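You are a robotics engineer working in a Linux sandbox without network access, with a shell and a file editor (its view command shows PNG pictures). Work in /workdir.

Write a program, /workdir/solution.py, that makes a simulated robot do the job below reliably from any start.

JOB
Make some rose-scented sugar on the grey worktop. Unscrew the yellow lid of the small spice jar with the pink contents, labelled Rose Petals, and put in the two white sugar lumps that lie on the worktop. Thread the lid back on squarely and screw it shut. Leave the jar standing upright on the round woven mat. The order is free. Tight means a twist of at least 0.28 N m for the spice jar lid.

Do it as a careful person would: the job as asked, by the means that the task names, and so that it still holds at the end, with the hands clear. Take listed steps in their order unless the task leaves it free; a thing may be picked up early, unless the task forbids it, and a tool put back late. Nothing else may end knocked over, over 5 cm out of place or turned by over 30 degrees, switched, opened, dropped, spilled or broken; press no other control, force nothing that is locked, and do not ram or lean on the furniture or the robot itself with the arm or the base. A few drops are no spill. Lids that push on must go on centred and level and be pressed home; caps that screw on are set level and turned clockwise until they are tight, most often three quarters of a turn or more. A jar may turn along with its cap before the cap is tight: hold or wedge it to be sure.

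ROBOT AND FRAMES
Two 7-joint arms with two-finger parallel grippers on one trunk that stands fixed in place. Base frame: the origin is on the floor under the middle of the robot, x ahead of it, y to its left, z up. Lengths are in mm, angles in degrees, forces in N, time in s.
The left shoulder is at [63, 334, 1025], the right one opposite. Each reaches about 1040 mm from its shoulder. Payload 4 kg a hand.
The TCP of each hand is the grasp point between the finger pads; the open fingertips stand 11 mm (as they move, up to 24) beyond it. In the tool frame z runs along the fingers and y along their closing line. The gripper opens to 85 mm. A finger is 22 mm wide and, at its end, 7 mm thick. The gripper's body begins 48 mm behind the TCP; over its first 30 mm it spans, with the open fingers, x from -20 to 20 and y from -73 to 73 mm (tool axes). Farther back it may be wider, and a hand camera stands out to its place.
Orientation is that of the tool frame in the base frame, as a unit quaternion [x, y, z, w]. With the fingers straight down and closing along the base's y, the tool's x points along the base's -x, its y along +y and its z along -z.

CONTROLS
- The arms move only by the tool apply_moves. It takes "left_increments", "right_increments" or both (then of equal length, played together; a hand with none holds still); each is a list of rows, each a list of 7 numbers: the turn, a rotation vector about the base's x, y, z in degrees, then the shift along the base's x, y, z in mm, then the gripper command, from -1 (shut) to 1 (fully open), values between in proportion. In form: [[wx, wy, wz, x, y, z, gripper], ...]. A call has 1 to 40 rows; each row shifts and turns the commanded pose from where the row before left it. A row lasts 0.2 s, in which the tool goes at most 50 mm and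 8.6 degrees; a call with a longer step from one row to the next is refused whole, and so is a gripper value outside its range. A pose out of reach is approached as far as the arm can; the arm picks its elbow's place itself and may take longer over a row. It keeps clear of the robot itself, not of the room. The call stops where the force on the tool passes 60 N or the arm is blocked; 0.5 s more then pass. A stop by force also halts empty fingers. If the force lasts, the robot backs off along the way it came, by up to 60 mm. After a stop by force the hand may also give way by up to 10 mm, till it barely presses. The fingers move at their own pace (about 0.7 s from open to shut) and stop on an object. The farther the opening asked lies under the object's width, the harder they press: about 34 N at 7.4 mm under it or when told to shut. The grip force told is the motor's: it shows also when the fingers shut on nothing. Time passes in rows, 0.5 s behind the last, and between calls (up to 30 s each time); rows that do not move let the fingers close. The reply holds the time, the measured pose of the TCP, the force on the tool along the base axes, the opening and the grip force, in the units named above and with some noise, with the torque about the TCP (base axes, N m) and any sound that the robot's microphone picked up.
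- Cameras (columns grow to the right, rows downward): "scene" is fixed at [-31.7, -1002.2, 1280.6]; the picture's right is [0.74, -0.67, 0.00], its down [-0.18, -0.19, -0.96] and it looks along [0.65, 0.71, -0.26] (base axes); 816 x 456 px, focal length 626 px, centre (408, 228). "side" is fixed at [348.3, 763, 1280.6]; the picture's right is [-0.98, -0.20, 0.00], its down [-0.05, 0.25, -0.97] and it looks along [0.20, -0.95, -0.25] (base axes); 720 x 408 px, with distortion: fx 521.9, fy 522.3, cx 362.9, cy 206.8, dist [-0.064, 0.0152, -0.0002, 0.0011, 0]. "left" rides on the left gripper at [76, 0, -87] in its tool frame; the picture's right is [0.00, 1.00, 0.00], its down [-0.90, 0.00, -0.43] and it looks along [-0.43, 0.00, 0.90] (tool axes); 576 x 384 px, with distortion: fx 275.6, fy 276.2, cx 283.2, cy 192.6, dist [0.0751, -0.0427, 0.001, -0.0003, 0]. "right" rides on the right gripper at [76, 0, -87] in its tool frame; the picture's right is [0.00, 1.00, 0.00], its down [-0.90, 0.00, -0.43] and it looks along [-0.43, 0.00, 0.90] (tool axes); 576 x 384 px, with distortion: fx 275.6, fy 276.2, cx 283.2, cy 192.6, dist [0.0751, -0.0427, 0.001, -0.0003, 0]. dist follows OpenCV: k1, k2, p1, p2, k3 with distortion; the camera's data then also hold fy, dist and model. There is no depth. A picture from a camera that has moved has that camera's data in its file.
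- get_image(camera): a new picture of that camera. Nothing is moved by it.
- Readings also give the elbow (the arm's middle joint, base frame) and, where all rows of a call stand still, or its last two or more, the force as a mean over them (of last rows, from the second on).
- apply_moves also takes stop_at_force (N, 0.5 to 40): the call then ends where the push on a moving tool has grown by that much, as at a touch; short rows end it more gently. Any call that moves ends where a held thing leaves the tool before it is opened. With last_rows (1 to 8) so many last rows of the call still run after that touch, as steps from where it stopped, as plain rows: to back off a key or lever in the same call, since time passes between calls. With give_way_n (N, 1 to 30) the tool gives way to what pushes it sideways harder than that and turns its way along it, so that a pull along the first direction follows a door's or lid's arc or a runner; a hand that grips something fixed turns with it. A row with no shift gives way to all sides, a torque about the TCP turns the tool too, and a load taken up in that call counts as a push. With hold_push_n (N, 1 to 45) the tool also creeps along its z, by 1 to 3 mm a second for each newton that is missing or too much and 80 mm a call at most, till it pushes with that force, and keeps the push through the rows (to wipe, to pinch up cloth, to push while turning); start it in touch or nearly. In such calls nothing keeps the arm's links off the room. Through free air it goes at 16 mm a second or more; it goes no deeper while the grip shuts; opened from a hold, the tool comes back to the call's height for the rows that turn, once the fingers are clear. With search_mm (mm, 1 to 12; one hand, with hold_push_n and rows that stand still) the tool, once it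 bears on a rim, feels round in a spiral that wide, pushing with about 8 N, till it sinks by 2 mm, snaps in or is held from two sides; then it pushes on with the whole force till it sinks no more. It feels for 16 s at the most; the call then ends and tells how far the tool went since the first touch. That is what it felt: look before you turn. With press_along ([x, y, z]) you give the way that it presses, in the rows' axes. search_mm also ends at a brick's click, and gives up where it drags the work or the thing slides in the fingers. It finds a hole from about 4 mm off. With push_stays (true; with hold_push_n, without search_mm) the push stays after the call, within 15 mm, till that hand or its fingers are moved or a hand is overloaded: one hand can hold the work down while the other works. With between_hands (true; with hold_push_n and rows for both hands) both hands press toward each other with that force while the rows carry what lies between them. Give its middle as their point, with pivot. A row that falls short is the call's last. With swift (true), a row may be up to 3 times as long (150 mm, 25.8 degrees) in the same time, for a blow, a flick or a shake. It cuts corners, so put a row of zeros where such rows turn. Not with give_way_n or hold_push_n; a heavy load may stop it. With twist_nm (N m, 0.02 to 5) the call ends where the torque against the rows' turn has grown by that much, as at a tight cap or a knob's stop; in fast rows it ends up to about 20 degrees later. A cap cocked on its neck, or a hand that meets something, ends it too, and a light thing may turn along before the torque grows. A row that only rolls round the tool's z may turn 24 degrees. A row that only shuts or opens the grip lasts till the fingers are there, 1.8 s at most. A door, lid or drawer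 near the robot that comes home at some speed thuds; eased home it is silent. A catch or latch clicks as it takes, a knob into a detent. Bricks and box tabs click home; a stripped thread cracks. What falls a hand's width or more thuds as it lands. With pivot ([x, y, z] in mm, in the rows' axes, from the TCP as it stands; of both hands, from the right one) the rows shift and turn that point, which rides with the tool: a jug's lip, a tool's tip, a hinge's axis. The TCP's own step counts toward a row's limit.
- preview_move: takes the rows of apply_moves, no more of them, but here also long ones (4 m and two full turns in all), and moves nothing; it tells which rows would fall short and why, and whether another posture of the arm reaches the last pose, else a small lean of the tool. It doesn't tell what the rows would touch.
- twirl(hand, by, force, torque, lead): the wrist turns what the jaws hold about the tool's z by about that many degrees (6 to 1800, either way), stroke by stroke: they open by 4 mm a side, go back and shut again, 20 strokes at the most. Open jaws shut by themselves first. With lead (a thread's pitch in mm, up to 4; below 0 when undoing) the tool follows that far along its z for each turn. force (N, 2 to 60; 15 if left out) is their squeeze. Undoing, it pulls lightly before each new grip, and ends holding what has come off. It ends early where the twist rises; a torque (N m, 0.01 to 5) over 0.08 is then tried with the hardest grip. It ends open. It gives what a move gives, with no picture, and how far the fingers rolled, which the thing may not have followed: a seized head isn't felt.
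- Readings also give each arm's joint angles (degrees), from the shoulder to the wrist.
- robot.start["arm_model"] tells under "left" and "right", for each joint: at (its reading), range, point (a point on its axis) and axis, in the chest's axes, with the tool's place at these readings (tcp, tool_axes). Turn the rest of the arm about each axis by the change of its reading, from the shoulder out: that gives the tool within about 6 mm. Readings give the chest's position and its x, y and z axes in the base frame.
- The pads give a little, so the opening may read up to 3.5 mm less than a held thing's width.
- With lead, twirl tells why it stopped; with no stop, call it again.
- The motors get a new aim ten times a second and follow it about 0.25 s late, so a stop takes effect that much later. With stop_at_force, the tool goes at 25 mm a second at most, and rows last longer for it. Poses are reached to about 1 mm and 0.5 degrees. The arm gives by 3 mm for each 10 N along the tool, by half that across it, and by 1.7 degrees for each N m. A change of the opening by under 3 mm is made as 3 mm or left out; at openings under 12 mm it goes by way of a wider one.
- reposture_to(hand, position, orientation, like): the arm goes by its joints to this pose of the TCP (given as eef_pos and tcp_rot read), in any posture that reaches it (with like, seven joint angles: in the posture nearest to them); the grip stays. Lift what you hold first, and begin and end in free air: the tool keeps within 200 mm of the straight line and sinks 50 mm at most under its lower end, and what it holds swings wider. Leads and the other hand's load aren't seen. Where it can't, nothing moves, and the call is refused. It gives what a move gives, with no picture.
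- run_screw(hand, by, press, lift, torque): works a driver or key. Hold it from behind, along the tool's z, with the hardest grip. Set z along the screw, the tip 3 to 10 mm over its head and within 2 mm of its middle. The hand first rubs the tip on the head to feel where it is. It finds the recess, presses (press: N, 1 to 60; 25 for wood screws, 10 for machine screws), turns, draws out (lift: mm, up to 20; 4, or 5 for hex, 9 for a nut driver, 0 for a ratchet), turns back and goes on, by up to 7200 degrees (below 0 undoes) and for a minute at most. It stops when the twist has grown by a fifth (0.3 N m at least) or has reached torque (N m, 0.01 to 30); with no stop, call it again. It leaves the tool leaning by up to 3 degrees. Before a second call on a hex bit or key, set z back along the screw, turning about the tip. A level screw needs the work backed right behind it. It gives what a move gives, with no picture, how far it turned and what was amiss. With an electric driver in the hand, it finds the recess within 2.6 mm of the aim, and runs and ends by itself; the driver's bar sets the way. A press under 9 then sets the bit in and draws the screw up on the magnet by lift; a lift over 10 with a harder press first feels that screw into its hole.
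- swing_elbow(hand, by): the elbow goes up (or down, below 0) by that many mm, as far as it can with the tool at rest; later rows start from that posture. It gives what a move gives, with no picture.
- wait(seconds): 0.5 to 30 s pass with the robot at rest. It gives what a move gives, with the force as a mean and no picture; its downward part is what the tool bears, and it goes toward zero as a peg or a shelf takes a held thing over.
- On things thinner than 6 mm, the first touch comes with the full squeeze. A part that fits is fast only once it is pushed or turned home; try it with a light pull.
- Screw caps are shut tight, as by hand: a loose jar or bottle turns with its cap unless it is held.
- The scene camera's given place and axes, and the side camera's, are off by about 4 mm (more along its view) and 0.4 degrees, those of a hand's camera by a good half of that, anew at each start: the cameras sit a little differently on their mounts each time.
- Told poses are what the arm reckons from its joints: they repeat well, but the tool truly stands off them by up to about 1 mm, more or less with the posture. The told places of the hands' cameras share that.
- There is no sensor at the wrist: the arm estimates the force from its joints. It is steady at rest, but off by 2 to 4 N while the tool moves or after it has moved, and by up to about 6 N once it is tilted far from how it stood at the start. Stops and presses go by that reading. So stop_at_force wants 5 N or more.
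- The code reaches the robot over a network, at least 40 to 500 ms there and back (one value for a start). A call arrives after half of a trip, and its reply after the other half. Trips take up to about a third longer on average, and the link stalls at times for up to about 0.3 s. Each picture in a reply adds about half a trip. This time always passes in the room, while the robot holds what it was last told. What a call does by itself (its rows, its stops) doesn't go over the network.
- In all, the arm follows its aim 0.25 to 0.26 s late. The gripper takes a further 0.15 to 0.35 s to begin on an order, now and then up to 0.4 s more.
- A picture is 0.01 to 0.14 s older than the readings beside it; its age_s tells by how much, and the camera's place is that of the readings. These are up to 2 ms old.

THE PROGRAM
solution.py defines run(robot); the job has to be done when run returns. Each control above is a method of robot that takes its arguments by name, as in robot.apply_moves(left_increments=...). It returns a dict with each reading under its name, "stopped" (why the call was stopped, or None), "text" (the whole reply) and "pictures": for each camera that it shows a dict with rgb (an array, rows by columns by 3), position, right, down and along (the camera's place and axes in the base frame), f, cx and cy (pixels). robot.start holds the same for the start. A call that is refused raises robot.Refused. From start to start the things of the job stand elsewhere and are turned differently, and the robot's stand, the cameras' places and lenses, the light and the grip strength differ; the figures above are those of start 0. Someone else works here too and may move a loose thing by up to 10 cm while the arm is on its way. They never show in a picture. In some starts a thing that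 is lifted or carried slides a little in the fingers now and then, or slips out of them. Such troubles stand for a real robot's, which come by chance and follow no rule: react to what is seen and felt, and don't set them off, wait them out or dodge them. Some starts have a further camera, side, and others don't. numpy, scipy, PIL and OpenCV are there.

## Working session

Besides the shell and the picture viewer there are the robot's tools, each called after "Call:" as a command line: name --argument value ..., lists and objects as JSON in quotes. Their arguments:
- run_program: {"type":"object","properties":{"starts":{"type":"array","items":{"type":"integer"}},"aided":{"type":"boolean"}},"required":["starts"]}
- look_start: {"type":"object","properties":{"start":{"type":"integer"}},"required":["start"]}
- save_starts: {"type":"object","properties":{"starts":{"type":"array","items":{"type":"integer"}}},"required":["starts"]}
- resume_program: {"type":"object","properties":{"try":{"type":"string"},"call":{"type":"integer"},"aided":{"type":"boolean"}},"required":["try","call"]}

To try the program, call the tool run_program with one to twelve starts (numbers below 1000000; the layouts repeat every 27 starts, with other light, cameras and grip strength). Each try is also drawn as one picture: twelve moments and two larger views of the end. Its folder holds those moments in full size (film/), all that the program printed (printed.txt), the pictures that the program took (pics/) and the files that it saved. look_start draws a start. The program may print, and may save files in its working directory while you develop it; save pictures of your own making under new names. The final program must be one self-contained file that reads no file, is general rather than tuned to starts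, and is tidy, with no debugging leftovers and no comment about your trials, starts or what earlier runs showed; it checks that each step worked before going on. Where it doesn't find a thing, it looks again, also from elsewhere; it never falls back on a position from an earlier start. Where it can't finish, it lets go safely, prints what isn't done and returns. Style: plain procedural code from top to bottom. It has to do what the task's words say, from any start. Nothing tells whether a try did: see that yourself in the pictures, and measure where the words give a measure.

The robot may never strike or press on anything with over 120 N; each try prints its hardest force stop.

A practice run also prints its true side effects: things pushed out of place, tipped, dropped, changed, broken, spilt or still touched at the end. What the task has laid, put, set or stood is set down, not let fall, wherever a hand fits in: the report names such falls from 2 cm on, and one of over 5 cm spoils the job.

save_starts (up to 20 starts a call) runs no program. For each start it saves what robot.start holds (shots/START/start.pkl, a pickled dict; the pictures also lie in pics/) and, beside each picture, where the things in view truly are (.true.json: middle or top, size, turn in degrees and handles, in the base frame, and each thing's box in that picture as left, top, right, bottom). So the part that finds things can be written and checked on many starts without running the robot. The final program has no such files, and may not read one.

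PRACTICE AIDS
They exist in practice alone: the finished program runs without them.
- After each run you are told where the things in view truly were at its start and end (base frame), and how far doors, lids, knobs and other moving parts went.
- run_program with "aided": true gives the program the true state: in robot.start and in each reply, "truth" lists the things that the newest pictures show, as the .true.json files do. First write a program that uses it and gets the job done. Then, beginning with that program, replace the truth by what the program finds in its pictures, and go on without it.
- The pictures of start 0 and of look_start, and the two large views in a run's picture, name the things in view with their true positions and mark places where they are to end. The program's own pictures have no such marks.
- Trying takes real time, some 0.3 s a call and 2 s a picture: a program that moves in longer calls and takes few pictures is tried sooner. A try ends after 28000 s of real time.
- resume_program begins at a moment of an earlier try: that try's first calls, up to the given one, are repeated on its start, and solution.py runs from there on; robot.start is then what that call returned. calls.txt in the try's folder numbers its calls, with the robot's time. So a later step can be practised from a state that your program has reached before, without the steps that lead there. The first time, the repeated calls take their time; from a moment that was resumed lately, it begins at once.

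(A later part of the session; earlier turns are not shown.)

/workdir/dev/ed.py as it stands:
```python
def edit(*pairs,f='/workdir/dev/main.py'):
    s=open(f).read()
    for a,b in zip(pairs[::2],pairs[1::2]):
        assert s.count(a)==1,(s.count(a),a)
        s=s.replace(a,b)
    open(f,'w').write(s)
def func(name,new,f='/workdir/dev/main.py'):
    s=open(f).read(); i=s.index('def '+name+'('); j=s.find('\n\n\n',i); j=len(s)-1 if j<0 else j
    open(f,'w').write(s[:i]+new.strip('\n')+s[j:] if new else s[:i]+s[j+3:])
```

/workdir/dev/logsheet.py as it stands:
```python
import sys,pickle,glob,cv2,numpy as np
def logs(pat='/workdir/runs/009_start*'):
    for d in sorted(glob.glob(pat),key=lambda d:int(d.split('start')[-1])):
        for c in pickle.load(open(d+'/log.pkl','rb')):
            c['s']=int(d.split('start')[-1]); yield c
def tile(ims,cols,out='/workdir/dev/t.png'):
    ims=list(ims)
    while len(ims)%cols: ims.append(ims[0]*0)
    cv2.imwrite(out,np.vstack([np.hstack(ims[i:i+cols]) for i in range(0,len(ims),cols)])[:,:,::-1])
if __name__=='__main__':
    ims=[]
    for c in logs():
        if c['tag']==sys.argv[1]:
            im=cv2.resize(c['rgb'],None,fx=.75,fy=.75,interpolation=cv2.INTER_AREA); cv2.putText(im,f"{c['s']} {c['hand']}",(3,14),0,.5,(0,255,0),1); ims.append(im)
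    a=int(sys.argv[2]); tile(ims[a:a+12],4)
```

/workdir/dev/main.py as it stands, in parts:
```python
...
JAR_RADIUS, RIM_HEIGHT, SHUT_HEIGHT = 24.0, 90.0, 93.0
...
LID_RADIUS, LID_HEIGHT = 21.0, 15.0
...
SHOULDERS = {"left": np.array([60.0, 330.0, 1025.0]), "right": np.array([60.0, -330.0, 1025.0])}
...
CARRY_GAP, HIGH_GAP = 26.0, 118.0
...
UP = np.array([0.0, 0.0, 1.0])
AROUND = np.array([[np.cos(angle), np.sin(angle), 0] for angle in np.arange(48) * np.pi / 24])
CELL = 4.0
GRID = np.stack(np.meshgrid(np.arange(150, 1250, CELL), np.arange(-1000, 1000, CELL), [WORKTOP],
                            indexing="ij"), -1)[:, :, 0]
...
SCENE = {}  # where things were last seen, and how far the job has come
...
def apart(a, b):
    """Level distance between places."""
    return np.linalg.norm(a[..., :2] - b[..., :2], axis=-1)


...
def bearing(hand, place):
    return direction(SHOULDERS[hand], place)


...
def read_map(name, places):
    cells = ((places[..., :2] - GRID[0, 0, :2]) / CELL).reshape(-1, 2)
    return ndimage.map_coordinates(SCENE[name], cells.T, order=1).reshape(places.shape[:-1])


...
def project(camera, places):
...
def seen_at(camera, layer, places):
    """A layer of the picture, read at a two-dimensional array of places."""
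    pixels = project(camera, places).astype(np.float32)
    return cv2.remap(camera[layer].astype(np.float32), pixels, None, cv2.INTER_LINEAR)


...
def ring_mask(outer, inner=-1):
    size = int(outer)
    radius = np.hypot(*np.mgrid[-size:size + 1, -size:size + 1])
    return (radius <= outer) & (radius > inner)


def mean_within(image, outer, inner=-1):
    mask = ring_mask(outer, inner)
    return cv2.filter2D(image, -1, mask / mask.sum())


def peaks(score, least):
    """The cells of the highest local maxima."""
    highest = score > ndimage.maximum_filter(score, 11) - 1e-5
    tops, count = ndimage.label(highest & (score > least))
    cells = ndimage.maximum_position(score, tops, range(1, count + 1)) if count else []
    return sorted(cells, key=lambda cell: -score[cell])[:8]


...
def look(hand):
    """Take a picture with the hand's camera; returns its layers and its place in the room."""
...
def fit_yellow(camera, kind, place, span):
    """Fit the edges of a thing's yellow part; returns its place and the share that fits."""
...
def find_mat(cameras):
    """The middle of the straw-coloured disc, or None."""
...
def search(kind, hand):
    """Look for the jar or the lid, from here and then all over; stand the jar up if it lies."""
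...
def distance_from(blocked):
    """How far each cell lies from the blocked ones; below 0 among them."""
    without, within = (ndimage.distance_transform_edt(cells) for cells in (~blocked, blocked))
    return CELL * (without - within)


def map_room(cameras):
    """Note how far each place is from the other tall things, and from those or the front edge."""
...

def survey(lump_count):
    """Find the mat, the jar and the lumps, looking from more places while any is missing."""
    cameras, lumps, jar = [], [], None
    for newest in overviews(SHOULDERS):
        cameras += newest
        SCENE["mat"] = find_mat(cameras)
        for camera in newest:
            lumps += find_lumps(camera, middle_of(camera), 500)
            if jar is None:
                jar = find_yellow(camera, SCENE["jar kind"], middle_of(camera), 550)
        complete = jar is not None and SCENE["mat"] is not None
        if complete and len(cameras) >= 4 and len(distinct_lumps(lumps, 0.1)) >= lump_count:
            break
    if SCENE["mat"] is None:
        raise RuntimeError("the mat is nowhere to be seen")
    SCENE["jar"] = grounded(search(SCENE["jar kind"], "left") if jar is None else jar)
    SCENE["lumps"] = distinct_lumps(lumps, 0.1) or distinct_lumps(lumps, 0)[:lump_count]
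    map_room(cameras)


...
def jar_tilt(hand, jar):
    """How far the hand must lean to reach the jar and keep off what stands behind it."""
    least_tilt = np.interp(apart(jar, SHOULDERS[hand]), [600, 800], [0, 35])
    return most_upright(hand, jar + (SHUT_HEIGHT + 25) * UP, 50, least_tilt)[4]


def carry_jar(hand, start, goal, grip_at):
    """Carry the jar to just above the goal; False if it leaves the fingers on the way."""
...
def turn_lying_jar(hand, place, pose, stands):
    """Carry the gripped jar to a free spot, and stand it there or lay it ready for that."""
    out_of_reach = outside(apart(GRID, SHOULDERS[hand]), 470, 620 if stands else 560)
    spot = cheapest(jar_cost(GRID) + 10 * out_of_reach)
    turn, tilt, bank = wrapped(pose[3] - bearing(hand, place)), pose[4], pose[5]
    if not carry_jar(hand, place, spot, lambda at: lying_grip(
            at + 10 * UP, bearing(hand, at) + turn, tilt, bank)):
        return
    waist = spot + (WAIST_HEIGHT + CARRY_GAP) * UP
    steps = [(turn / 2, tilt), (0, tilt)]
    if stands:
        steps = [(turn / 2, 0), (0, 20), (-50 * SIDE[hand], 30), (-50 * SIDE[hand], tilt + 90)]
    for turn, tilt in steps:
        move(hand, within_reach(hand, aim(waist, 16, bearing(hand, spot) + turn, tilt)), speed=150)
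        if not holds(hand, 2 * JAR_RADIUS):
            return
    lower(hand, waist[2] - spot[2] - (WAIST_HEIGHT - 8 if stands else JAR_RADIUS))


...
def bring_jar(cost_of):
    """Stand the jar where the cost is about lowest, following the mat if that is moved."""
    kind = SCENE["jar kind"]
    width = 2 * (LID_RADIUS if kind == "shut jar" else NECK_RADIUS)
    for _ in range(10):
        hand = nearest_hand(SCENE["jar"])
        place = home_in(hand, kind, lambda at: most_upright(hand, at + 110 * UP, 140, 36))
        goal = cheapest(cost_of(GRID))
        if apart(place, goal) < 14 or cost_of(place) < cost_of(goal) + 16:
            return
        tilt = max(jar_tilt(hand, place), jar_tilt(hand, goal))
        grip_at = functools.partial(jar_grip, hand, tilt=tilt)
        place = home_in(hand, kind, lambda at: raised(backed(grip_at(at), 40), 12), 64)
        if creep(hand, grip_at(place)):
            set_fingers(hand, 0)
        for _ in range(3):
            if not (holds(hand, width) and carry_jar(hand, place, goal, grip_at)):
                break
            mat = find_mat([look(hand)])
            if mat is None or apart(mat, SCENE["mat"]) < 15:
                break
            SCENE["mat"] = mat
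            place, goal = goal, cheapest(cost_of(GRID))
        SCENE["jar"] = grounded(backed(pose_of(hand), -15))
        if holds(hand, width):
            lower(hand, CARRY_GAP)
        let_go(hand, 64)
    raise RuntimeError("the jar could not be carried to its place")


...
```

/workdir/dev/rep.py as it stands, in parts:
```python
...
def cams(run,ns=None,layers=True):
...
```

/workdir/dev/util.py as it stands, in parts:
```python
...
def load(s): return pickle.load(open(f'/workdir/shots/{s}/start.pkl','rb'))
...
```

Call:
resume_program --try "023_start557708" --call 19 --aided true

```text
start 557708: the program ran to its end; ended at 45 s after 1 calls; force stops 0; side effects: spice tipped; picture: runs/026_start557708/film.png
truly, at the start (base frame, mm): spice jar middle [958.0, -261.0, 935.0], turned 116.0 degrees; woven table mat middle [644.0, 117.0, 894.0], turned 151.0 degrees; sugar lump middle [759.0, -142.0, 897.0], turned 153.0 degrees; sugar lump middle [455.0, -130.0, 897.0], turned 102.0 degrees; dishwasher program dial middle [408.0, 90.0, 772.0], turned to 0.0 degrees (shut 0.0, open 240.0); dishwasher power button middle [417.0, 150.0, 766.0], slid to -0.0 (shut 0.0, open 2.0); dishwasher start button middle [417.0, -190.0, 766.0], slid to -0.0 (shut 0.0, open 2.0)
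truly, at the end (base frame, mm): spice jar middle [982.0, -200.0, 915.0], turned 124.0 degrees; woven table mat middle [644.0, 117.0, 894.0], turned 151.0 degrees; sugar lump middle [759.0, -142.0, 897.0], turned 153.0 degrees; sugar lump middle [455.0, -130.0, 897.0], turned 102.0 degrees; spice jar lid middle [880.0, -299.0, 976.0], turned -69.0 degrees; heart-shaped trivet middle [1000.0, -190.0, 1209.0], turned -90.0 degrees; spice jar middle [880.0, -299.0, 935.0], turned -69.0 degrees; extractor switch middle [1019.0, -385.0, 1235.0], turned to -8.0 degrees (shut -8.0, open 8.0); spice jar lid middle [890.0, -449.0, 976.0], turned -81.0 degrees; spice jar lid middle [1016.0, -178.0, 915.0], turned 124.0 degrees; spice jar middle [890.0, -449.0, 935.0], turned -81.0 degrees; tissue box middle [900.0, -69.0, 926.0], turned -85.0 degrees
truly, parts that move: dishwasher program dial turns from 0 (shut) to 240 (open) degrees: 0 at the start, 0 to 0 on the way, 0 at the end; dishwasher power button slides from 0 (shut) to 2 (open) mm: -0 at the start, -0 to -0 on the way, -0 at the end; dishwasher start button slides from 0 (shut) to 2 (open) mm: -0 at the start, -0 to -0 on the way, -0 at the end; extractor switch turns from -8 (shut) to 8 (open) degrees: -8 at the start, -8 to -8 on the way, -8 at the end
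['time: 44.5', 'right_eef_pos: [906.0, -265.2, 1107.3]', 'right_tcp_rot: [0.936, 0.038, 0.35, -0.012]', 'right_force: [0.8, -0.4, 0.8]', 'right_mean force: [1.4, -0.28, 0.65]', 'right_wrist_torque: [-0.16, -0.07, -0.21]', 'right_width: 63.7', 'right_gripper_force: 0.0', 'right_joint angles: [1.2, 54.3, -15.7, 24.0, 15.5, 61.5, -3.4]', 'right_elbow: [400.8, -328.1, 1272.0]', "right joints allow a turn about the tool's z of: [180.0, -180.0]"] None
[{'name': 'spice jar', 'centre': [982.0, -200.0, 915.0], 'size': [50.0, 50.0, 90.0], 'yaw': 124.0, 'tilt': 90, 'foot_top_z': [879.0, 950.0]}]
```

```bash
cd /workdir; cp dev/main_v023.py solution.py; cmp dev/main.py solution.py && echo restored; cd dev; cat ed.py; cat util.py | cut -c1-200; cat rep.py | cut -c1-220
```

```text
restored
def edit(*pairs,f='/workdir/dev/main.py'):
    s=open(f).read()
    for a,b in zip(pairs[::2],pairs[1::2]):
        assert s.count(a)==1,(s.count(a),a)
        s=s.replace(a,b)
    open(f,'w').write(s)
def func(name,new,f='/workdir/dev/main.py'):
    s=open(f).read(); i=s.index('def '+name+'('); j=s.find('\n\n\n',i); j=len(s)-1 if j<0 else j
    open(f,'w').write(s[:i]+new.strip('\n')+s[j:] if new else s[:i]+s[j+3:])
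import pickle,json,glob,cv2,numpy as np
def load(s): return pickle.load(open(f'/workdir/shots/{s}/start.pkl','rb'))
def truth(s):
    T={}
    for f in glob.glob(f'/workdir/shots/{s}/pics/*.true.json'):
        for t in json.load(open(f))['things']: T[(t['name'],tuple(t['centre']))]=t
    return list(T.values())
def proj(c,P):
    d=np.asarray(P,float)-c['position']
    z=d@c['along']; x=d@c['right']/z; y=d@c['down']/z
    k=c.get('dist',[0]*5); r=x*x+y*y
    ok=(z>1)&(r<2.2)
    g=1+k[0]*r+k[1]*r*r+k[4]*r**3
    u=x*g+2*k[2]*x*y+k[3]*(r+2*x*x); v=y*g+k[2]*(r+2*y*y)+2*k[3]*x*y
    return np.stack([np.where(ok,u*c['f']+c['cx'],-99),np.where(ok,v*c.get('fy',c['f'])+c['cy'],-99)],-1)
def ortho(c,z=890,xr=(300,1150),yr=(-1100,800),st=2):
    X,Y=np.meshgrid(np.arange(xr[1],xr[0],-st),np.arange(yr[1],yr[0],-st),indexing='ij')
    uv=proj(c,np.stack([X,Y,np.full_like(X,z)],-1)).astype(np.float32)
    return cv2.remap(c['rgb'],uv[...,0],uv[...,1],cv2.INTER_LINEAR)
def loadpic(p):
    c=json.load(open(p[:-4]+'.json'))
    for k in('position','right','down','along'): c[k]=np.array(c[k])
    c['rgb']=cv2.imread(p)[:,:,::-1].copy(); return c
import pickle,glob,cv2,numpy as np,sys
import main as M
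from logsheet import tile
np.set_printoptions(suppress=True,precision=2,linewidth=200)
def cams(run,ns=None,layers=True):
    d='/workdir/runs/'+run; out={}; fs=iter(sorted(f for f in glob.glob(d+'/pics/*.png') if '/000_' not in f))
    for c in pickle.load(open(d+'/cams.pkl','rb')):
        if 'scene' in c: M.SCENE.update(c['scene']); continue
        f=next(fs)
        if ns is None or c['n'] in ns:
            c['rgb']=cv2.imread(f)[:,:,::-1].copy()
            if layers: c.update(M.colour_layers(c['rgb']))
            out[c['n']]=c
    return out
def crop(c,P,mm=45,px=200,im=None):
    uv=M.project(c,np.array(P,float)); n=int(2*mm*c['f']/((np.array(P)-c['position'])@c['along']))
    o=cv2.resize(cv2.getRectSubPix(c['rgb'] if im is None else im,(n,n),tuple(uv)),(px,px),interpolation=cv2.INTER_CUBIC); cv2.putText(o,str(c['n']),(2,12),0,.45,(0,255,0),1); return o
if __name__=='__main__':
    C=cams(sys.argv[1],[int(x) for x in sys.argv[2:]] or None,False); n=len(C); cols=min(n,3) if n<=6 else 4 if n<=12 else 6; sc=min(1,3/cols); ims=[]
    for c in C.values():
        im=cv2.resize(c['rgb'],None,fx=sc,fy=sc,interpolation=cv2.INTER_AREA); cv2.putText(im,f"{c['n']} {c['hand']}",(3,14),0,.5,(0,255,0),1); ims.append(im)
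    tile(ims,cols)
```

```bash
cd /workdir/dev; cat > e1.py <<'EOF'
from ed import *
edit('''def survey(lump_count):''','''def refine_room(camera):
    """Add to the map the bare ground that a nearer view shows between and behind things."""
    blocked = (SCENE["room"] < 0) & (seen_at(camera, "bare", GRID) < 0.5)
    SCENE["room"] = distance_from(ndimage.binary_opening(blocked, ring_mask(10 / CELL)))


def survey(lump_count):''',
'''        tilt = max(jar_tilt(hand, place), jar_tilt(hand, goal))
''','''        refine_room(look(hand))
        tilt = max(jar_tilt(hand, place), jar_tilt(hand, goal))
''')
func('low_way','''
def passable(start, goals):
    """Whether the jar can go straight from the start to each goal, beside all tall things."""
    lines = np.linspace(start, goals, 60)
    room = read_map("room", lines)
    return np.all(room > np.minimum(JAR_RADIUS + 16, room[0] - 3 + 0.3 * apart(lines, start)), 0)


def low_way(hand, start, goal):
    """The corners of the shortest way with fewest bends around the tall things, or None."""
    reach = max(apart(start, SHOULDERS[hand]), apart(goal, SHOULDERS[hand])) + 10
    steps = np.vstack([length * AROUND for length in (50, 80, 110, 160)])
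    ways = [[start]]
    for _ in range(3):
        ways.sort(key=lambda way: apart(np.array(way), np.array(way[1:] + [goal])).sum())
        for way in ways:
            if passable(way[-1], goal):
                return way[1:] + [goal]
        if len(ways) > 400:
            break
        ways = [way + [via] for way in ways
                for via in (way[-1] + steps)[passable(way[-1], way[-1] + steps)]
                if apart(via, SHOULDERS[hand]) < reach]
    return None
''')
EOF
python e1.py
cat > tway.py <<'EOF'
import glob,pickle,re,time,sys,cv2,numpy as np
import main as M
from rep import cams
from util import truth
ims=[]; want=[int(a) for a in sys.argv[1:]]
for d in sorted(glob.glob('/workdir/runs/0*_start*'),key=lambda d:int(d.split('start')[1])%27):
    run=d.split('/')[-1]
    if run[:3] not in('017','018','020','021','024'): continue
    s=int(run.split('start')[1]); L=s%27
    if want and L not in want: continue
    tr=open(d+'/trace.txt').read(); m=re.search(r'> carry_jar \((\w+), \[([^\]]*)\], \[([^\]]*)\]',tr)
    if not m: continue
    hand=m[1]; a,b=(np.array(x.split(),float) for x in m.groups()[1:]); n=int(re.search(r'find_yellow \(cam(\d+)',tr[tr.index('> bring_jar'):])[1])
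    C=cams(run,range(n+1)); sc=[c for c in pickle.load(open(d+'/cams.pkl','rb')) if 'scene' in c][0]['scene']; M.SCENE.update(sc)
    M.SCENE['mat']=M.find_mat([c for k,c in C.items() if k<n]); M.SCENE['jar']=a
    M.map_room([c for k,c in C.items() if k<n]); old=M.SCENE['room'].copy(); M.refine_room(C[n])
    t=time.time(); w=M.low_way(hand,a,b); t=time.time()-t
    O=set(re.findall(r'(?:jar|lid)\((-?\d+),(-?\d+),9(?:35|76)\)y-(?:69|81)',tr)); O=[np.array([*o,0],float) for o in O]; O=[o for o in O if M.apart(o,a)>20]
    cl=None
    if w:
        line=np.vstack([np.linspace(p,q,100) for p,q in zip([a]+w,w)]); cl=round(min(M.apart(line,o).min() for o in O)-49),round(min(M.apart(a,o) for o in O)-49)
    print(L,s,len(w) if w else None,cl,'%.1fs'%t,end=' | ')
    im=cv2.remap(C[n]['rgb'],M.project(C[n],M.GRID).astype(np.float32),None,1).copy(); im[...,2]=np.where(old<0,200,im[...,2]); im[...,0]=np.where(M.SCENE['room']<0,220,im[...,0])
    im=cv2.resize(im,None,fx=2,fy=2,interpolation=0); px=lambda p:tuple(int(v) for v in ((p[:2]-M.GRID[0,0,:2])/2)[::-1])
    for p,q in zip([a]+(w or []),w or []): cv2.line(im,px(p),px(q),(0,255,0),1)
    for o in O+[a]: cv2.circle(im,px(o),12,(255,255,255),1)
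    c=px(a)[0]; im=im[250:460,max(0,c-130):max(0,c-130)+260][::-1,::-1].copy(); cv2.putText(im,str(L),(3,14),0,.5,(0,255,0),1); ims.append(im)
while len(ims)%5: ims.append(0*ims[0])
cv2.imwrite('ways.png',np.vstack([np.hstack(ims[i:i+5]) for i in range(0,len(ims),5)])[:,:,::-1])
EOF
python tway.py; echo; python tway.py 4 13 22 23 >/dev/null
```

```text
Traceback (most recent call last):
  File "/workdir/dev/tway.py", line 21, in <module>
    line=np.vstack([np.linspace(p,q,100) for p,q in zip([a]+w,w)]); cl=round(min(M.apart(line,o).min() for o in O)-49),round(min(M.apart(a,o) for o in O)-49)
                                                                             ~~~^^^^^^^^^^^^^^^^^^^^^^^^^^^^^^^^^^
ValueError: min() iterable argument is empty
Traceback (most recent call last):
  File "/workdir/dev/tway.py", line 21, in <module>
    line=np.vstack([np.linspace(p,q,100) for p,q in zip([a]+w,w)]); cl=round(min(M.apart(line,o).min() for o in O)-49),round(min(M.apart(a,o) for o in O)-49)
                                                                             ~~~^^^^^^^^^^^^^^^^^^^^^^^^^^^^^^^^^^
ValueError: min() iterable argument is empty
```

View /workdir/dev/ways.png

```text
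The path /workdir/dev/ways.png does not exist. Please provide a valid path.
```

```bash
cd /workdir/dev; cmp ../solution.py main_v023.py && echo "solution.py = v023"; grep -c 'refine_room\|def passable' main.py; python - <<'EOF'
import glob,re,json,pickle
O={L:set() for L in range(27)}; B={}
for f in glob.glob('/workdir/shots/*/pics/*.true.json'):
    L=int(f.split('/')[3])%27
    for t in json.load(open(f))['things']:
        if t['name'].startswith('spice jar') and round(t.get('yaw',0)) in(-69,-81): O[L].add(tuple(int(v) for v in t['centre'][:2]))
        if t['name']=='tissue box': B[L]=t
for f in glob.glob('/workdir/runs/*/trace.txt'):
    L=int(f.split('start')[1].split('/')[0])%27
    for o in re.findall(r'(?:jar|lid)\((-?\d+),(-?\d+),9(?:35|76)\)y-(?:69|81)',open(f).read()[:9000]): O[L].add(tuple(map(int,o)))
print({L:len(o) for L,o in O.items()},len(B),B[23]); pickle.dump((O,B),open('others.pkl','wb'))
EOF
python - <<'EOF'
from ed import edit
edit("""O=set(re.findall(r'(?:jar|lid)\\((-?\\d+),(-?\\d+),9(?:35|76)\\)y-(?:69|81)',tr));""","O=pickle.load(open('others.pkl','rb'))[0][L];",f='/workdir/dev/tway.py')
EOF
python tway.py; echo; python tway.py 4 13 22 23 >/dev/null
```

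```text
solution.py = v023
3
Traceback (most recent call last):
  File "<stdin>", line 11, in <module>
KeyError: 23
Traceback (most recent call last):
  File "/workdir/dev/tway.py", line 18, in <module>
    O=pickle.load(open('others.pkl','rb'))[0][L]; O=[np.array([*o,0],float) for o in O]; O=[o for o in O if M.apart(o,a)>20]
                  ~~~~^^^^^^^^^^^^^^^^^^^
FileNotFoundError: [Errno 2] No such file or directory: 'others.pkl'
Traceback (most recent call last):
  File "/workdir/dev/tway.py", line 18, in <module>
    O=pickle.load(open('others.pkl','rb'))[0][L]; O=[np.array([*o,0],float) for o in O]; O=[o for o in O if M.apart(o,a)>20]
                  ~~~~^^^^^^^^^^^^^^^^^^^
FileNotFoundError: [Errno 2] No such file or directory: 'others.pkl'
```

```bash
cd /workdir/dev; python - <<'EOF'
import glob,re,json,pickle
O={L:set() for L in range(27)}; B={}
for f in glob.glob('/workdir/shots/*/pics/*.true.json'):
    L=int(f.split('/')[3])%27
    for t in json.load(open(f))['things']:
        if t['name'].startswith('spice jar') and round(t.get('yaw',0)) in(-69,-81): O[L].add(tuple(int(v) for v in t['centre'][:2]))
for f in glob.glob('/workdir/runs/*/trace.txt'):
    L=int(f.split('start')[1].split('/')[0])%27
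    for o in re.findall(r'(?:jar|lid)\((-?\d+),(-?\d+),9(?:35|76)\)y-(?:69|81)',open(f).read()[:9000]): O[L].add(tuple(map(int,o)))
print({L:len(o) for L,o in O.items()}); pickle.dump((O,B),open('others.pkl','wb'))
EOF
sed -i 's/min(M.apart(line,o).min() for o in O)/min([999]+[M.apart(line,o).min() for o in O])/; s/min(M.apart(a,o) for o in O)/min([999]+[M.apart(a,o) for o in O])/' tway.py
python tway.py; echo; python tway.py 4 13 22 23 >/dev/null; ls -l ways.png
```

```text
{0: 0, 1: 0, 2: 0, 3: 0, 4: 0, 5: 0, 6: 0, 7: 0, 8: 0, 9: 0, 10: 0, 11: 0, 12: 0, 13: 0, 14: 0, 15: 0, 16: 0, 17: 0, 18: 0, 19: 0, 20: 0, 21: 0, 22: 0, 23: 0, 24: 0, 25: 1, 26: 0}
0 676431 1 (950, 950) 0.0s | 0 1080 1 (950, 950) 0.0s | 1 964846 1 (950, 950) 0.0s | 1 1081 1 (950, 950) 0.0s | 2 1082 1 (950, 950) 0.0s | 2 183116 1 (950, 950) 0.0s | 3 1083 2 (950, 950) 0.0s | 3 443883 2 (950, 950) 0.0s | 4 660559 3 (950, 950) 0.1s | 4 25897 3 (950, 950) 0.1s | 4 1084 3 (950, 950) 0.0s | 5 386186 1 (950, 950) 0.0s | 5 826610 1 (950, 950) 0.0s | 5 1085 1 (950, 950) 0.0s | 6 724902 1 (950, 950) 0.0s | 6 1086 1 (950, 950) 0.0s | 7 1087 1 (950, 950) 0.0s | 7 497239 1 (950, 950) 0.0s | 8 1088 1 (950, 950) 0.0s | 8 324872 1 (950, 950) 0.0s | 9 1089 2 (950, 950) 0.0s | 9 691803 2 (950, 950) 0.0s | 10 1090 1 (950, 950) 0.0s | 10 285103 1 (950, 950) 0.0s | 10 54010 1 (950, 950) 0.0s | 11 1091 1 (950, 950) 0.0s | 11 129989 1 (950, 950) 0.0s | 12 1092 1 (950, 950) 0.0s | 13 203026 3 (950, 950) 0.0s | 13 1093 None None 0.3s | 14 1094 1 (950, 950) 0.0s | 15 1095 1 (950, 950) 0.0s | 16 1096 1 (950, 950) 0.0s | 16 439009 1 (950, 950) 0.0s | 17 832697 1 (950, 950) 0.0s | 17 1097 1 (950, 950) 0.0s | 18 1098 1 (950, 950) 0.0s | 18 443385 1 (950, 950) 0.0s | 19 1099 1 (950, 950) 0.0s | 20 94466 1 (950, 950) 0.0s | 20 1100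 1 (950, 950) 0.0s | 21 1101 1 (950, 950) 0.0s | 21 280254 1 (950, 950) 0.0s | 22 1102 3 (950, 950) 0.0s | 23 557708 None None 0.0s | 23 1103 3 (950, 950) 0.0s | 24 454704 1 (950, 950) 0.0s | 25 637117 1 (58, 58) 0.0s | 26 940598 1 (950, 950) 0.0s | 
-rw-r--r-- 1 agent agent 340569 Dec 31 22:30 ways.png
```

View /workdir/dev/ways.png

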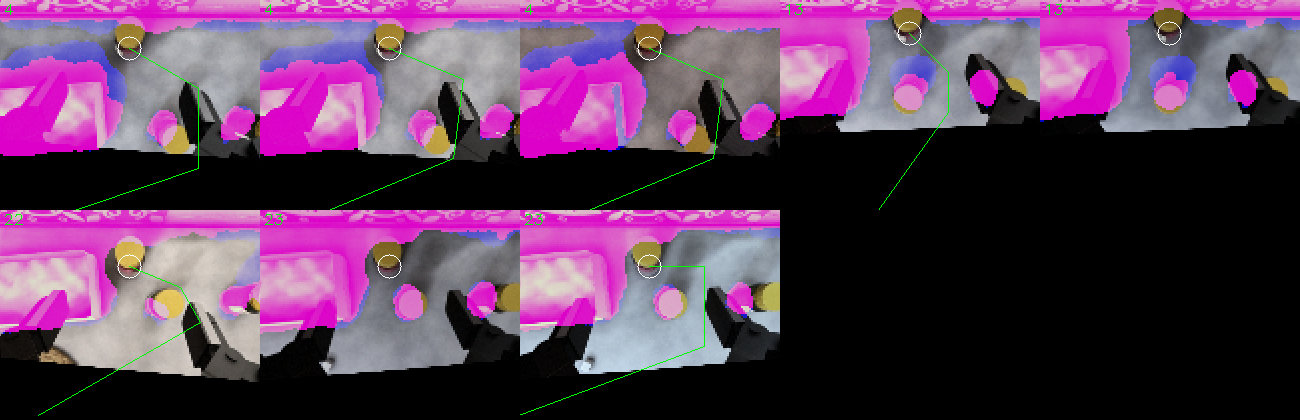

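```bash
cd /workdir/dev; cat > e2.py <<'EOF'
from ed import *
func('refine_room','''
def refine_room(camera):
    """Correct the map by a nearer view, which shows the ground between and behind other jars."""
    blocked = (SCENE["room"] < 0) & (seen_at(camera, "bare", GRID) < 0.5)
    blocked = ndimage.binary_opening(blocked, ring_mask(10 / CELL))
    lids = seen_at(camera, "yellow", GRID + 84 * UP)
    for cell in peaks(mean_within(lids, LID_RADIUS / CELL), 0.6):
        if apart(GRID[cell], SCENE["jar"]) > JAR_RADIUS and SCENE["room"][cell] < JAR_RADIUS:
            blocked |= apart(GRID, GRID[cell]) < JAR_RADIUS + CELL
    SCENE["room"] = distance_from(blocked)
''')
func('passable','''
def passable(start, goals, clearance):
    """Whether the straight line from the start to each goal keeps so far from all tall things."""
    lines = np.linspace(start, goals, 60)
    room = read_map("room", lines)
    return np.all(room > np.minimum(clearance, room[0] - 3 + 0.3 * apart(lines, start)), axis=0)
''')
func('low_way','''
def low_way(hand, start, goal, clearance):
    """The corners of the shortest way with the fewest bends round the tall things, or None."""
    reach = max(apart(start, SHOULDERS[hand]), apart(goal, SHOULDERS[hand])) + 10
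    steps = np.vstack([length * AROUND for length in (50, 80, 110, 160)])
    ways = [[start]]
    for bends in range(3):
        if bends:
            ways = [way + [via] for way in ways
                    for via in (way[-1] + steps)[passable(way[-1], way[-1] + steps, clearance)]
                    if apart(via, SHOULDERS[hand]) < reach]
        ways.sort(key=lambda way: apart(np.array(way), np.array(way[1:] + [goal])).sum())
        for way in ways:
            if passable(way[-1], goal, clearance):
                return way + [goal]
    return None
''')
func('jar_way','''
def jar_way(hand, start, goal, radius):
    """The places that the jar passes: low through the widest gap, else over the top."""
    for margin in (28, 22, 17, 13, 10):
        corners = low_way(hand, start, goal, radius + margin)
        if corners:
            return [corner + CARRY_GAP * UP for corner in corners]
    return [start + HIGH_GAP * UP, goal + HIGH_GAP * UP, goal + CARRY_GAP * UP]
''')
edit("""t=time.time(); w=M.low_way(hand,a,b); t=time.time()-t""","""t=time.time(); w=M.jar_way(hand,a,b,24); w=w[1:] if w[0][2]<950 else None; t=time.time()-t""",
"""O=pickle.load(open('others.pkl','rb'))[0][L]; O=[np.array([*o,0],float) for o in O];""","""O=others(C);""",
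"ims=[]; want","""def others(C):
    O=[]
    for c in list(C.values())[::-1]:
        for cell in M.peaks(M.mean_within(M.seen_at(c,'yellow',M.GRID+84*M.UP),5),.4):
            p,sh=M.fit_yellow(c,'shut jar',M.GRID[cell],(12,12,0))
            if sh>.75 and all(M.apart(p,o)>25 for o in O): O.append(p)
    return O
ims=[]; want""",f='/workdir/dev/tway.py')
EOF
python e2.py; python tway.py; echo; python tway.py 3 4 9 13 22 23 >/dev/null; ls -l ways.png
```

```text
0 676431 1 (57, 60) 0.0s | 0 1080 1 (57, 60) 0.0s | 1 964846 1 (114, 114) 0.0s | 1 1081 1 (113, 113) 0.0s | 2 1082 1 (82, 82) 0.0s | 2 183116 1 (83, 83) 0.0s | 3 1083 2 (41, 103) 0.0s | 3 443883 2 (41, 102) 0.0s | 4 660559 3 (22, 123) 0.1s | 4 25897 3 (20, 120) 0.1s | 4 1084 3 (23, 122) 0.1s | 5 386186 1 (202, 202) 0.0s | 5 826610 1 (200, 200) 0.0s | 5 1085 1 (199, 199) 0.0s | 6 724902 1 (87, 87) 0.0s | 6 1086 1 (86, 86) 0.0s | 7 1087 1 (150, 153) 0.0s | 7 497239 1 (152, 154) 0.0s | 8 1088 1 (130, 154) 0.0s | 8 324872 1 (129, 154) 0.0s | 9 1089 2 (37, 103) 0.0s | 9 691803 2 (39, 103) 0.0s | 10 1090 1 (134, 135) 0.0s | 10 285103 1 (130, 131) 0.0s | 10 54010 1 (134, 135) 0.0s | 11 1091 1 (140, 140) 0.0s | 11 129989 1 (141, 141) 0.0s | 12 1092 1 (30, 30) 0.0s | 13 203026 3 (18, 73) 0.0s | 13 1093 3 (16, 73) 0.1s | 14 1094 1 (133, 133) 0.0s | 15 1095 1 (87, 88) 0.0s | 16 1096 1 (188, 188) 0.0s | 16 439009 1 (188, 188) 0.0s | 17 832697 1 (39, 107) 0.0s | 17 1097 1 (39, 109) 0.0s | 18 1098 1 (173, 173) 0.0s | 18 443385 1 (175, 175) 0.0s | 19 1099 1 (101, 101) 0.0s | 20 94466 1 (140, 141) 0.0s | 20 1100 1 (140, 141) 0.0s | 21 1101 1 (66, 66) 0.0s | 21 280254 1 (66, 66) 0.0s | 22 1102 3 (19, 46) 0.0s | 23 557708 3 (24, 37) 0.0s | 23 1103 3 (24, 36) 0.0s | 24 454704 1 (170, 170) 0.0s | 25 637117 1 (57, 57) 0.0s | 26 940598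 1 (77, 95) 0.0s | 
-rw-r--r-- 1 agent agent 560065 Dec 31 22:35 ways.png
```

View /workdir/dev/ways.png

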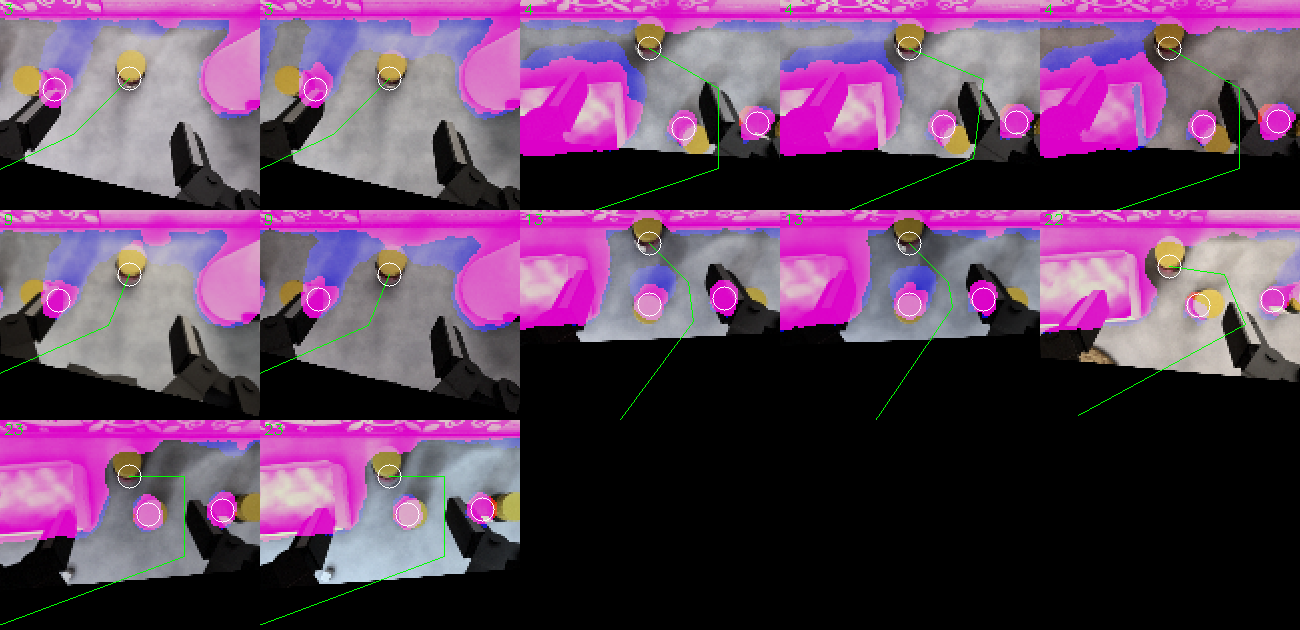

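```bash
cd /workdir/dev; grep -n 'jar_way\|carry_jar\|low_way\|refine_room' main.py inject.py wrap.py | cut -c1-200; cmp ../solution.py main_v023.py && echo "solution.py = v023"
```

```text
main.py:591:def refine_room(camera):
main.py:702:def low_way(hand, start, goal, clearance):
main.py:719:def jar_way(hand, start, goal, radius):
main.py:722:        corners = low_way(hand, start, goal, radius + margin)
main.py:808:def carry_jar(hand, start, goal, grip_at):
main.py:811:    for place in jar_way(start, goal):
main.py:826:    if not carry_jar(hand, place, spot, lambda at: lying_grip(
main.py:877:        refine_room(look(hand))
main.py:884:            if not (holds(hand, width) and carry_jar(hand, place, goal, grip_at)):
inject.py:2:_TODO=[]; _o={n:globals()[n] for n in('bring_jar','carry_jar','lay_lid_aside','drop_lump','shut_jar','seat_lid','grip_lid')}
inject.py:12:def carry_jar(hand,start,goal,grip_at):
inject.py:15:        way=jar_way(start,goal); _log('WAY',way); move(hand,within_reach(hand,grip_at(way[0])),speed=150); move(hand,within_reach(hand,grip_at(way[0]+w[0]*(way[1]-way[0]))),speed=150); se
inject.py:17:    if not w: return _o['carry_jar'](hand,start,goal,grip_at)
inject.py:18:    p=grounded(start+w[0]*(goal-start)); _o['carry_jar'](hand,start,p,grip_at); lower(hand,26); set_fingers(hand,70)
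wrap.py:25:for _n in 'survey search home_in bring_jar carry_jar hold_jar grip_lid unscrew lay_lid_aside open_jar seat_lid screw_tight shut_jar pick_lump drop_lump add_lumps leave_on_mat clear_hands pu
wrap.py:27:for _n in 'find_yellow find_mat find_lumps fit_yellow work_spot spare_spot mouth_is_clear low_way find_lying_jar plan_lying_grip plan_lid_grip plan_lump_grip twist_between'.split():
solution.py = v023
```

```bash
cd /workdir/dev; cat > e3.py <<'EOF'
from ed import *
edit('def carry_jar(hand, start, goal, grip_at):','def carry_jar(hand, start, goal, grip_at, radius=JAR_RADIUS):',
'for place in jar_way(start, goal):','for place in jar_way(hand, start, goal, radius):',
'at + 10 * UP, bearing(hand, at) + turn, tilt, bank)):','at + 10 * UP, bearing(hand, at) + turn, tilt, bank), SHUT_HEIGHT / 2):')
EOF
grep -q 'radius=JAR_RADIUS' main.py || python e3.py
awk 'length>100' main.py; python -m py_compile main.py && echo compiles; python -m pyflakes main.py 2>/dev/null; diff main_v023.py main.py | cut -c1-125; cp main.py main_v027.py; cp main.py ../solution.py
python - <<'EOF'
import random,glob
used={int(d.split('start')[1]) for d in glob.glob('/workdir/runs/*_start*')}|{int(d.split('/')[-1]) for d in glob.glob('/workdir/shots/*')}
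r=random.Random(2027)
def pick(L):
    while True:
        s=r.randrange(1000,37000)*27+L
        if s not in used: used.add(s); return s
rows=[[4,13,22,23,4,13,22,23,3,9,17,12],[0,1,2,5,6,7,8,10,11,24,25,26],[14,15,16,18,19,20,21]+[r.randrange(27) for _ in range(5)]]
for row in rows: print([pick(L) for L in row])
EOF
```

```text
compiles
590a591,601
> def refine_room(camera):
>     """Correct the map by a nearer view, which shows the ground between and behind other jars."""
>     blocked = (SCENE["room"] < 0) & (seen_at(camera, "bare", GRID) < 0.5)
>     blocked = ndimage.binary_opening(blocked, ring_mask(10 / CELL))
>     lids = seen_at(camera, "yellow", GRID + 84 * UP)
>     for cell in peaks(mean_within(lids, LID_RADIUS / CELL), 0.6):
>         if apart(GRID[cell], SCENE["jar"]) > JAR_RADIUS and SCENE["room"][cell] < JAR_RADIUS:
>             blocked |= apart(GRID, GRID[cell]) < JAR_RADIUS + CELL
>     SCENE["room"] = distance_from(blocked)
> 
> 
684,692c695,715
< def low_way(start, goal):
<     """The corners of a way on which the jar passes beside all tall things, or None."""
<     detours = [start + length * heading(yaw) for length in (80, 160) for yaw in range(0, 360, 20)]
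<     detours.sort(key=lambda via: apart(start, via) + apart(via, goal))
<     for corners in [[goal]] + [[via, goal] for via in detours]:
<         line = np.vstack([np.linspace(a, b, 60) for a, b in zip([start] + corners, corners)])
<         room = read_map("room", line)
<         if np.all(room > np.minimum(JAR_RADIUS + 22, room[0] - 3 + 0.3 * apart(line, start))):
<             return corners
---
> def passable(start, goals, clearance):
>     """Whether the straight line from the start to each goal keeps so far from all tall things."""
>     lines = np.linspace(start, goals, 60)
>     room = read_map("room", lines)
>     return np.all(room > np.minimum(clearance, room[0] - 3 + 0.3 * apart(lines, start)), axis=0)
> 
> 
> def low_way(hand, start, goal, clearance):
>     """The corners of the shortest way with the fewest bends round the tall things, or None."""
>     reach = max(apart(start, SHOULDERS[hand]), apart(goal, SHOULDERS[hand])) + 10
>     steps = np.vstack([length * AROUND for length in (50, 80, 110, 160)])
>     ways = [[start]]
>     for bends in range(3):
>         if bends:
>             ways = [way + [via] for way in ways
>                     for via in (way[-1] + steps)[passable(way[-1], way[-1] + steps, clearance)]
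>                     if apart(via, SHOULDERS[hand]) < reach]
>         ways.sort(key=lambda way: apart(np.array(way), np.array(way[1:] + [goal])).sum())
>         for way in ways:
>             if passable(way[-1], goal, clearance):
>                 return way + [goal]
696,705c719,725
< def jar_way(start, goal):
<     """The places that the jar's foot passes: low, but at first over any things that hem it in."""
<     corners = low_way(start, goal)
<     if corners:
<         return [corner + CARRY_GAP * UP for corner in [start] + corners]
<     past = cheapest(apart(GRID, start) + 0.3 * apart(GRID, goal) + 10 * outside(SCENE["room"], 75))
<     corners = low_way(past, goal)
<     corners = [past] + corners if corners else [goal]
<     high = [corner + HIGH_GAP * UP for corner in (start, corners[0])]
<     return high + [corner + CARRY_GAP * UP for corner in corners]
---
> def jar_way(hand, start, goal, radius):
>     """The places that the jar passes: low through the widest gap, else over the top."""
>     for margin in (28, 22, 17, 13, 10):
>         corners = low_way(hand, start, goal, radius + margin)
>         if corners:
>             return [corner + CARRY_GAP * UP for corner in corners]
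>     return [start + HIGH_GAP * UP, goal + HIGH_GAP * UP, goal + CARRY_GAP * UP]
788c808
< def carry_jar(hand, start, goal, grip_at):
---
> def carry_jar(hand, start, goal, grip_at, radius=JAR_RADIUS):
791c811
<     for place in jar_way(start, goal):
---
>     for place in jar_way(hand, start, goal, radius):
807c827
<             at + 10 * UP, bearing(hand, at) + turn, tilt, bank)):
---
>             at + 10 * UP, bearing(hand, at) + turn, tilt, bank), SHUT_HEIGHT / 2):
856a877
>         refine_room(look(hand))
[597622, 745564, 351697, 732614, 345604, 642343, 343867, 516587, 538113, 162576, 631520, 561666]
[145341, 477685, 478307, 779522, 922245, 431305, 303947, 624358, 639452, 415365, 731293, 830087]
[701906, 317211, 855376, 688545, 584704, 247097, 365790, 136407, 602492, 868970, 483813, 956252]
```

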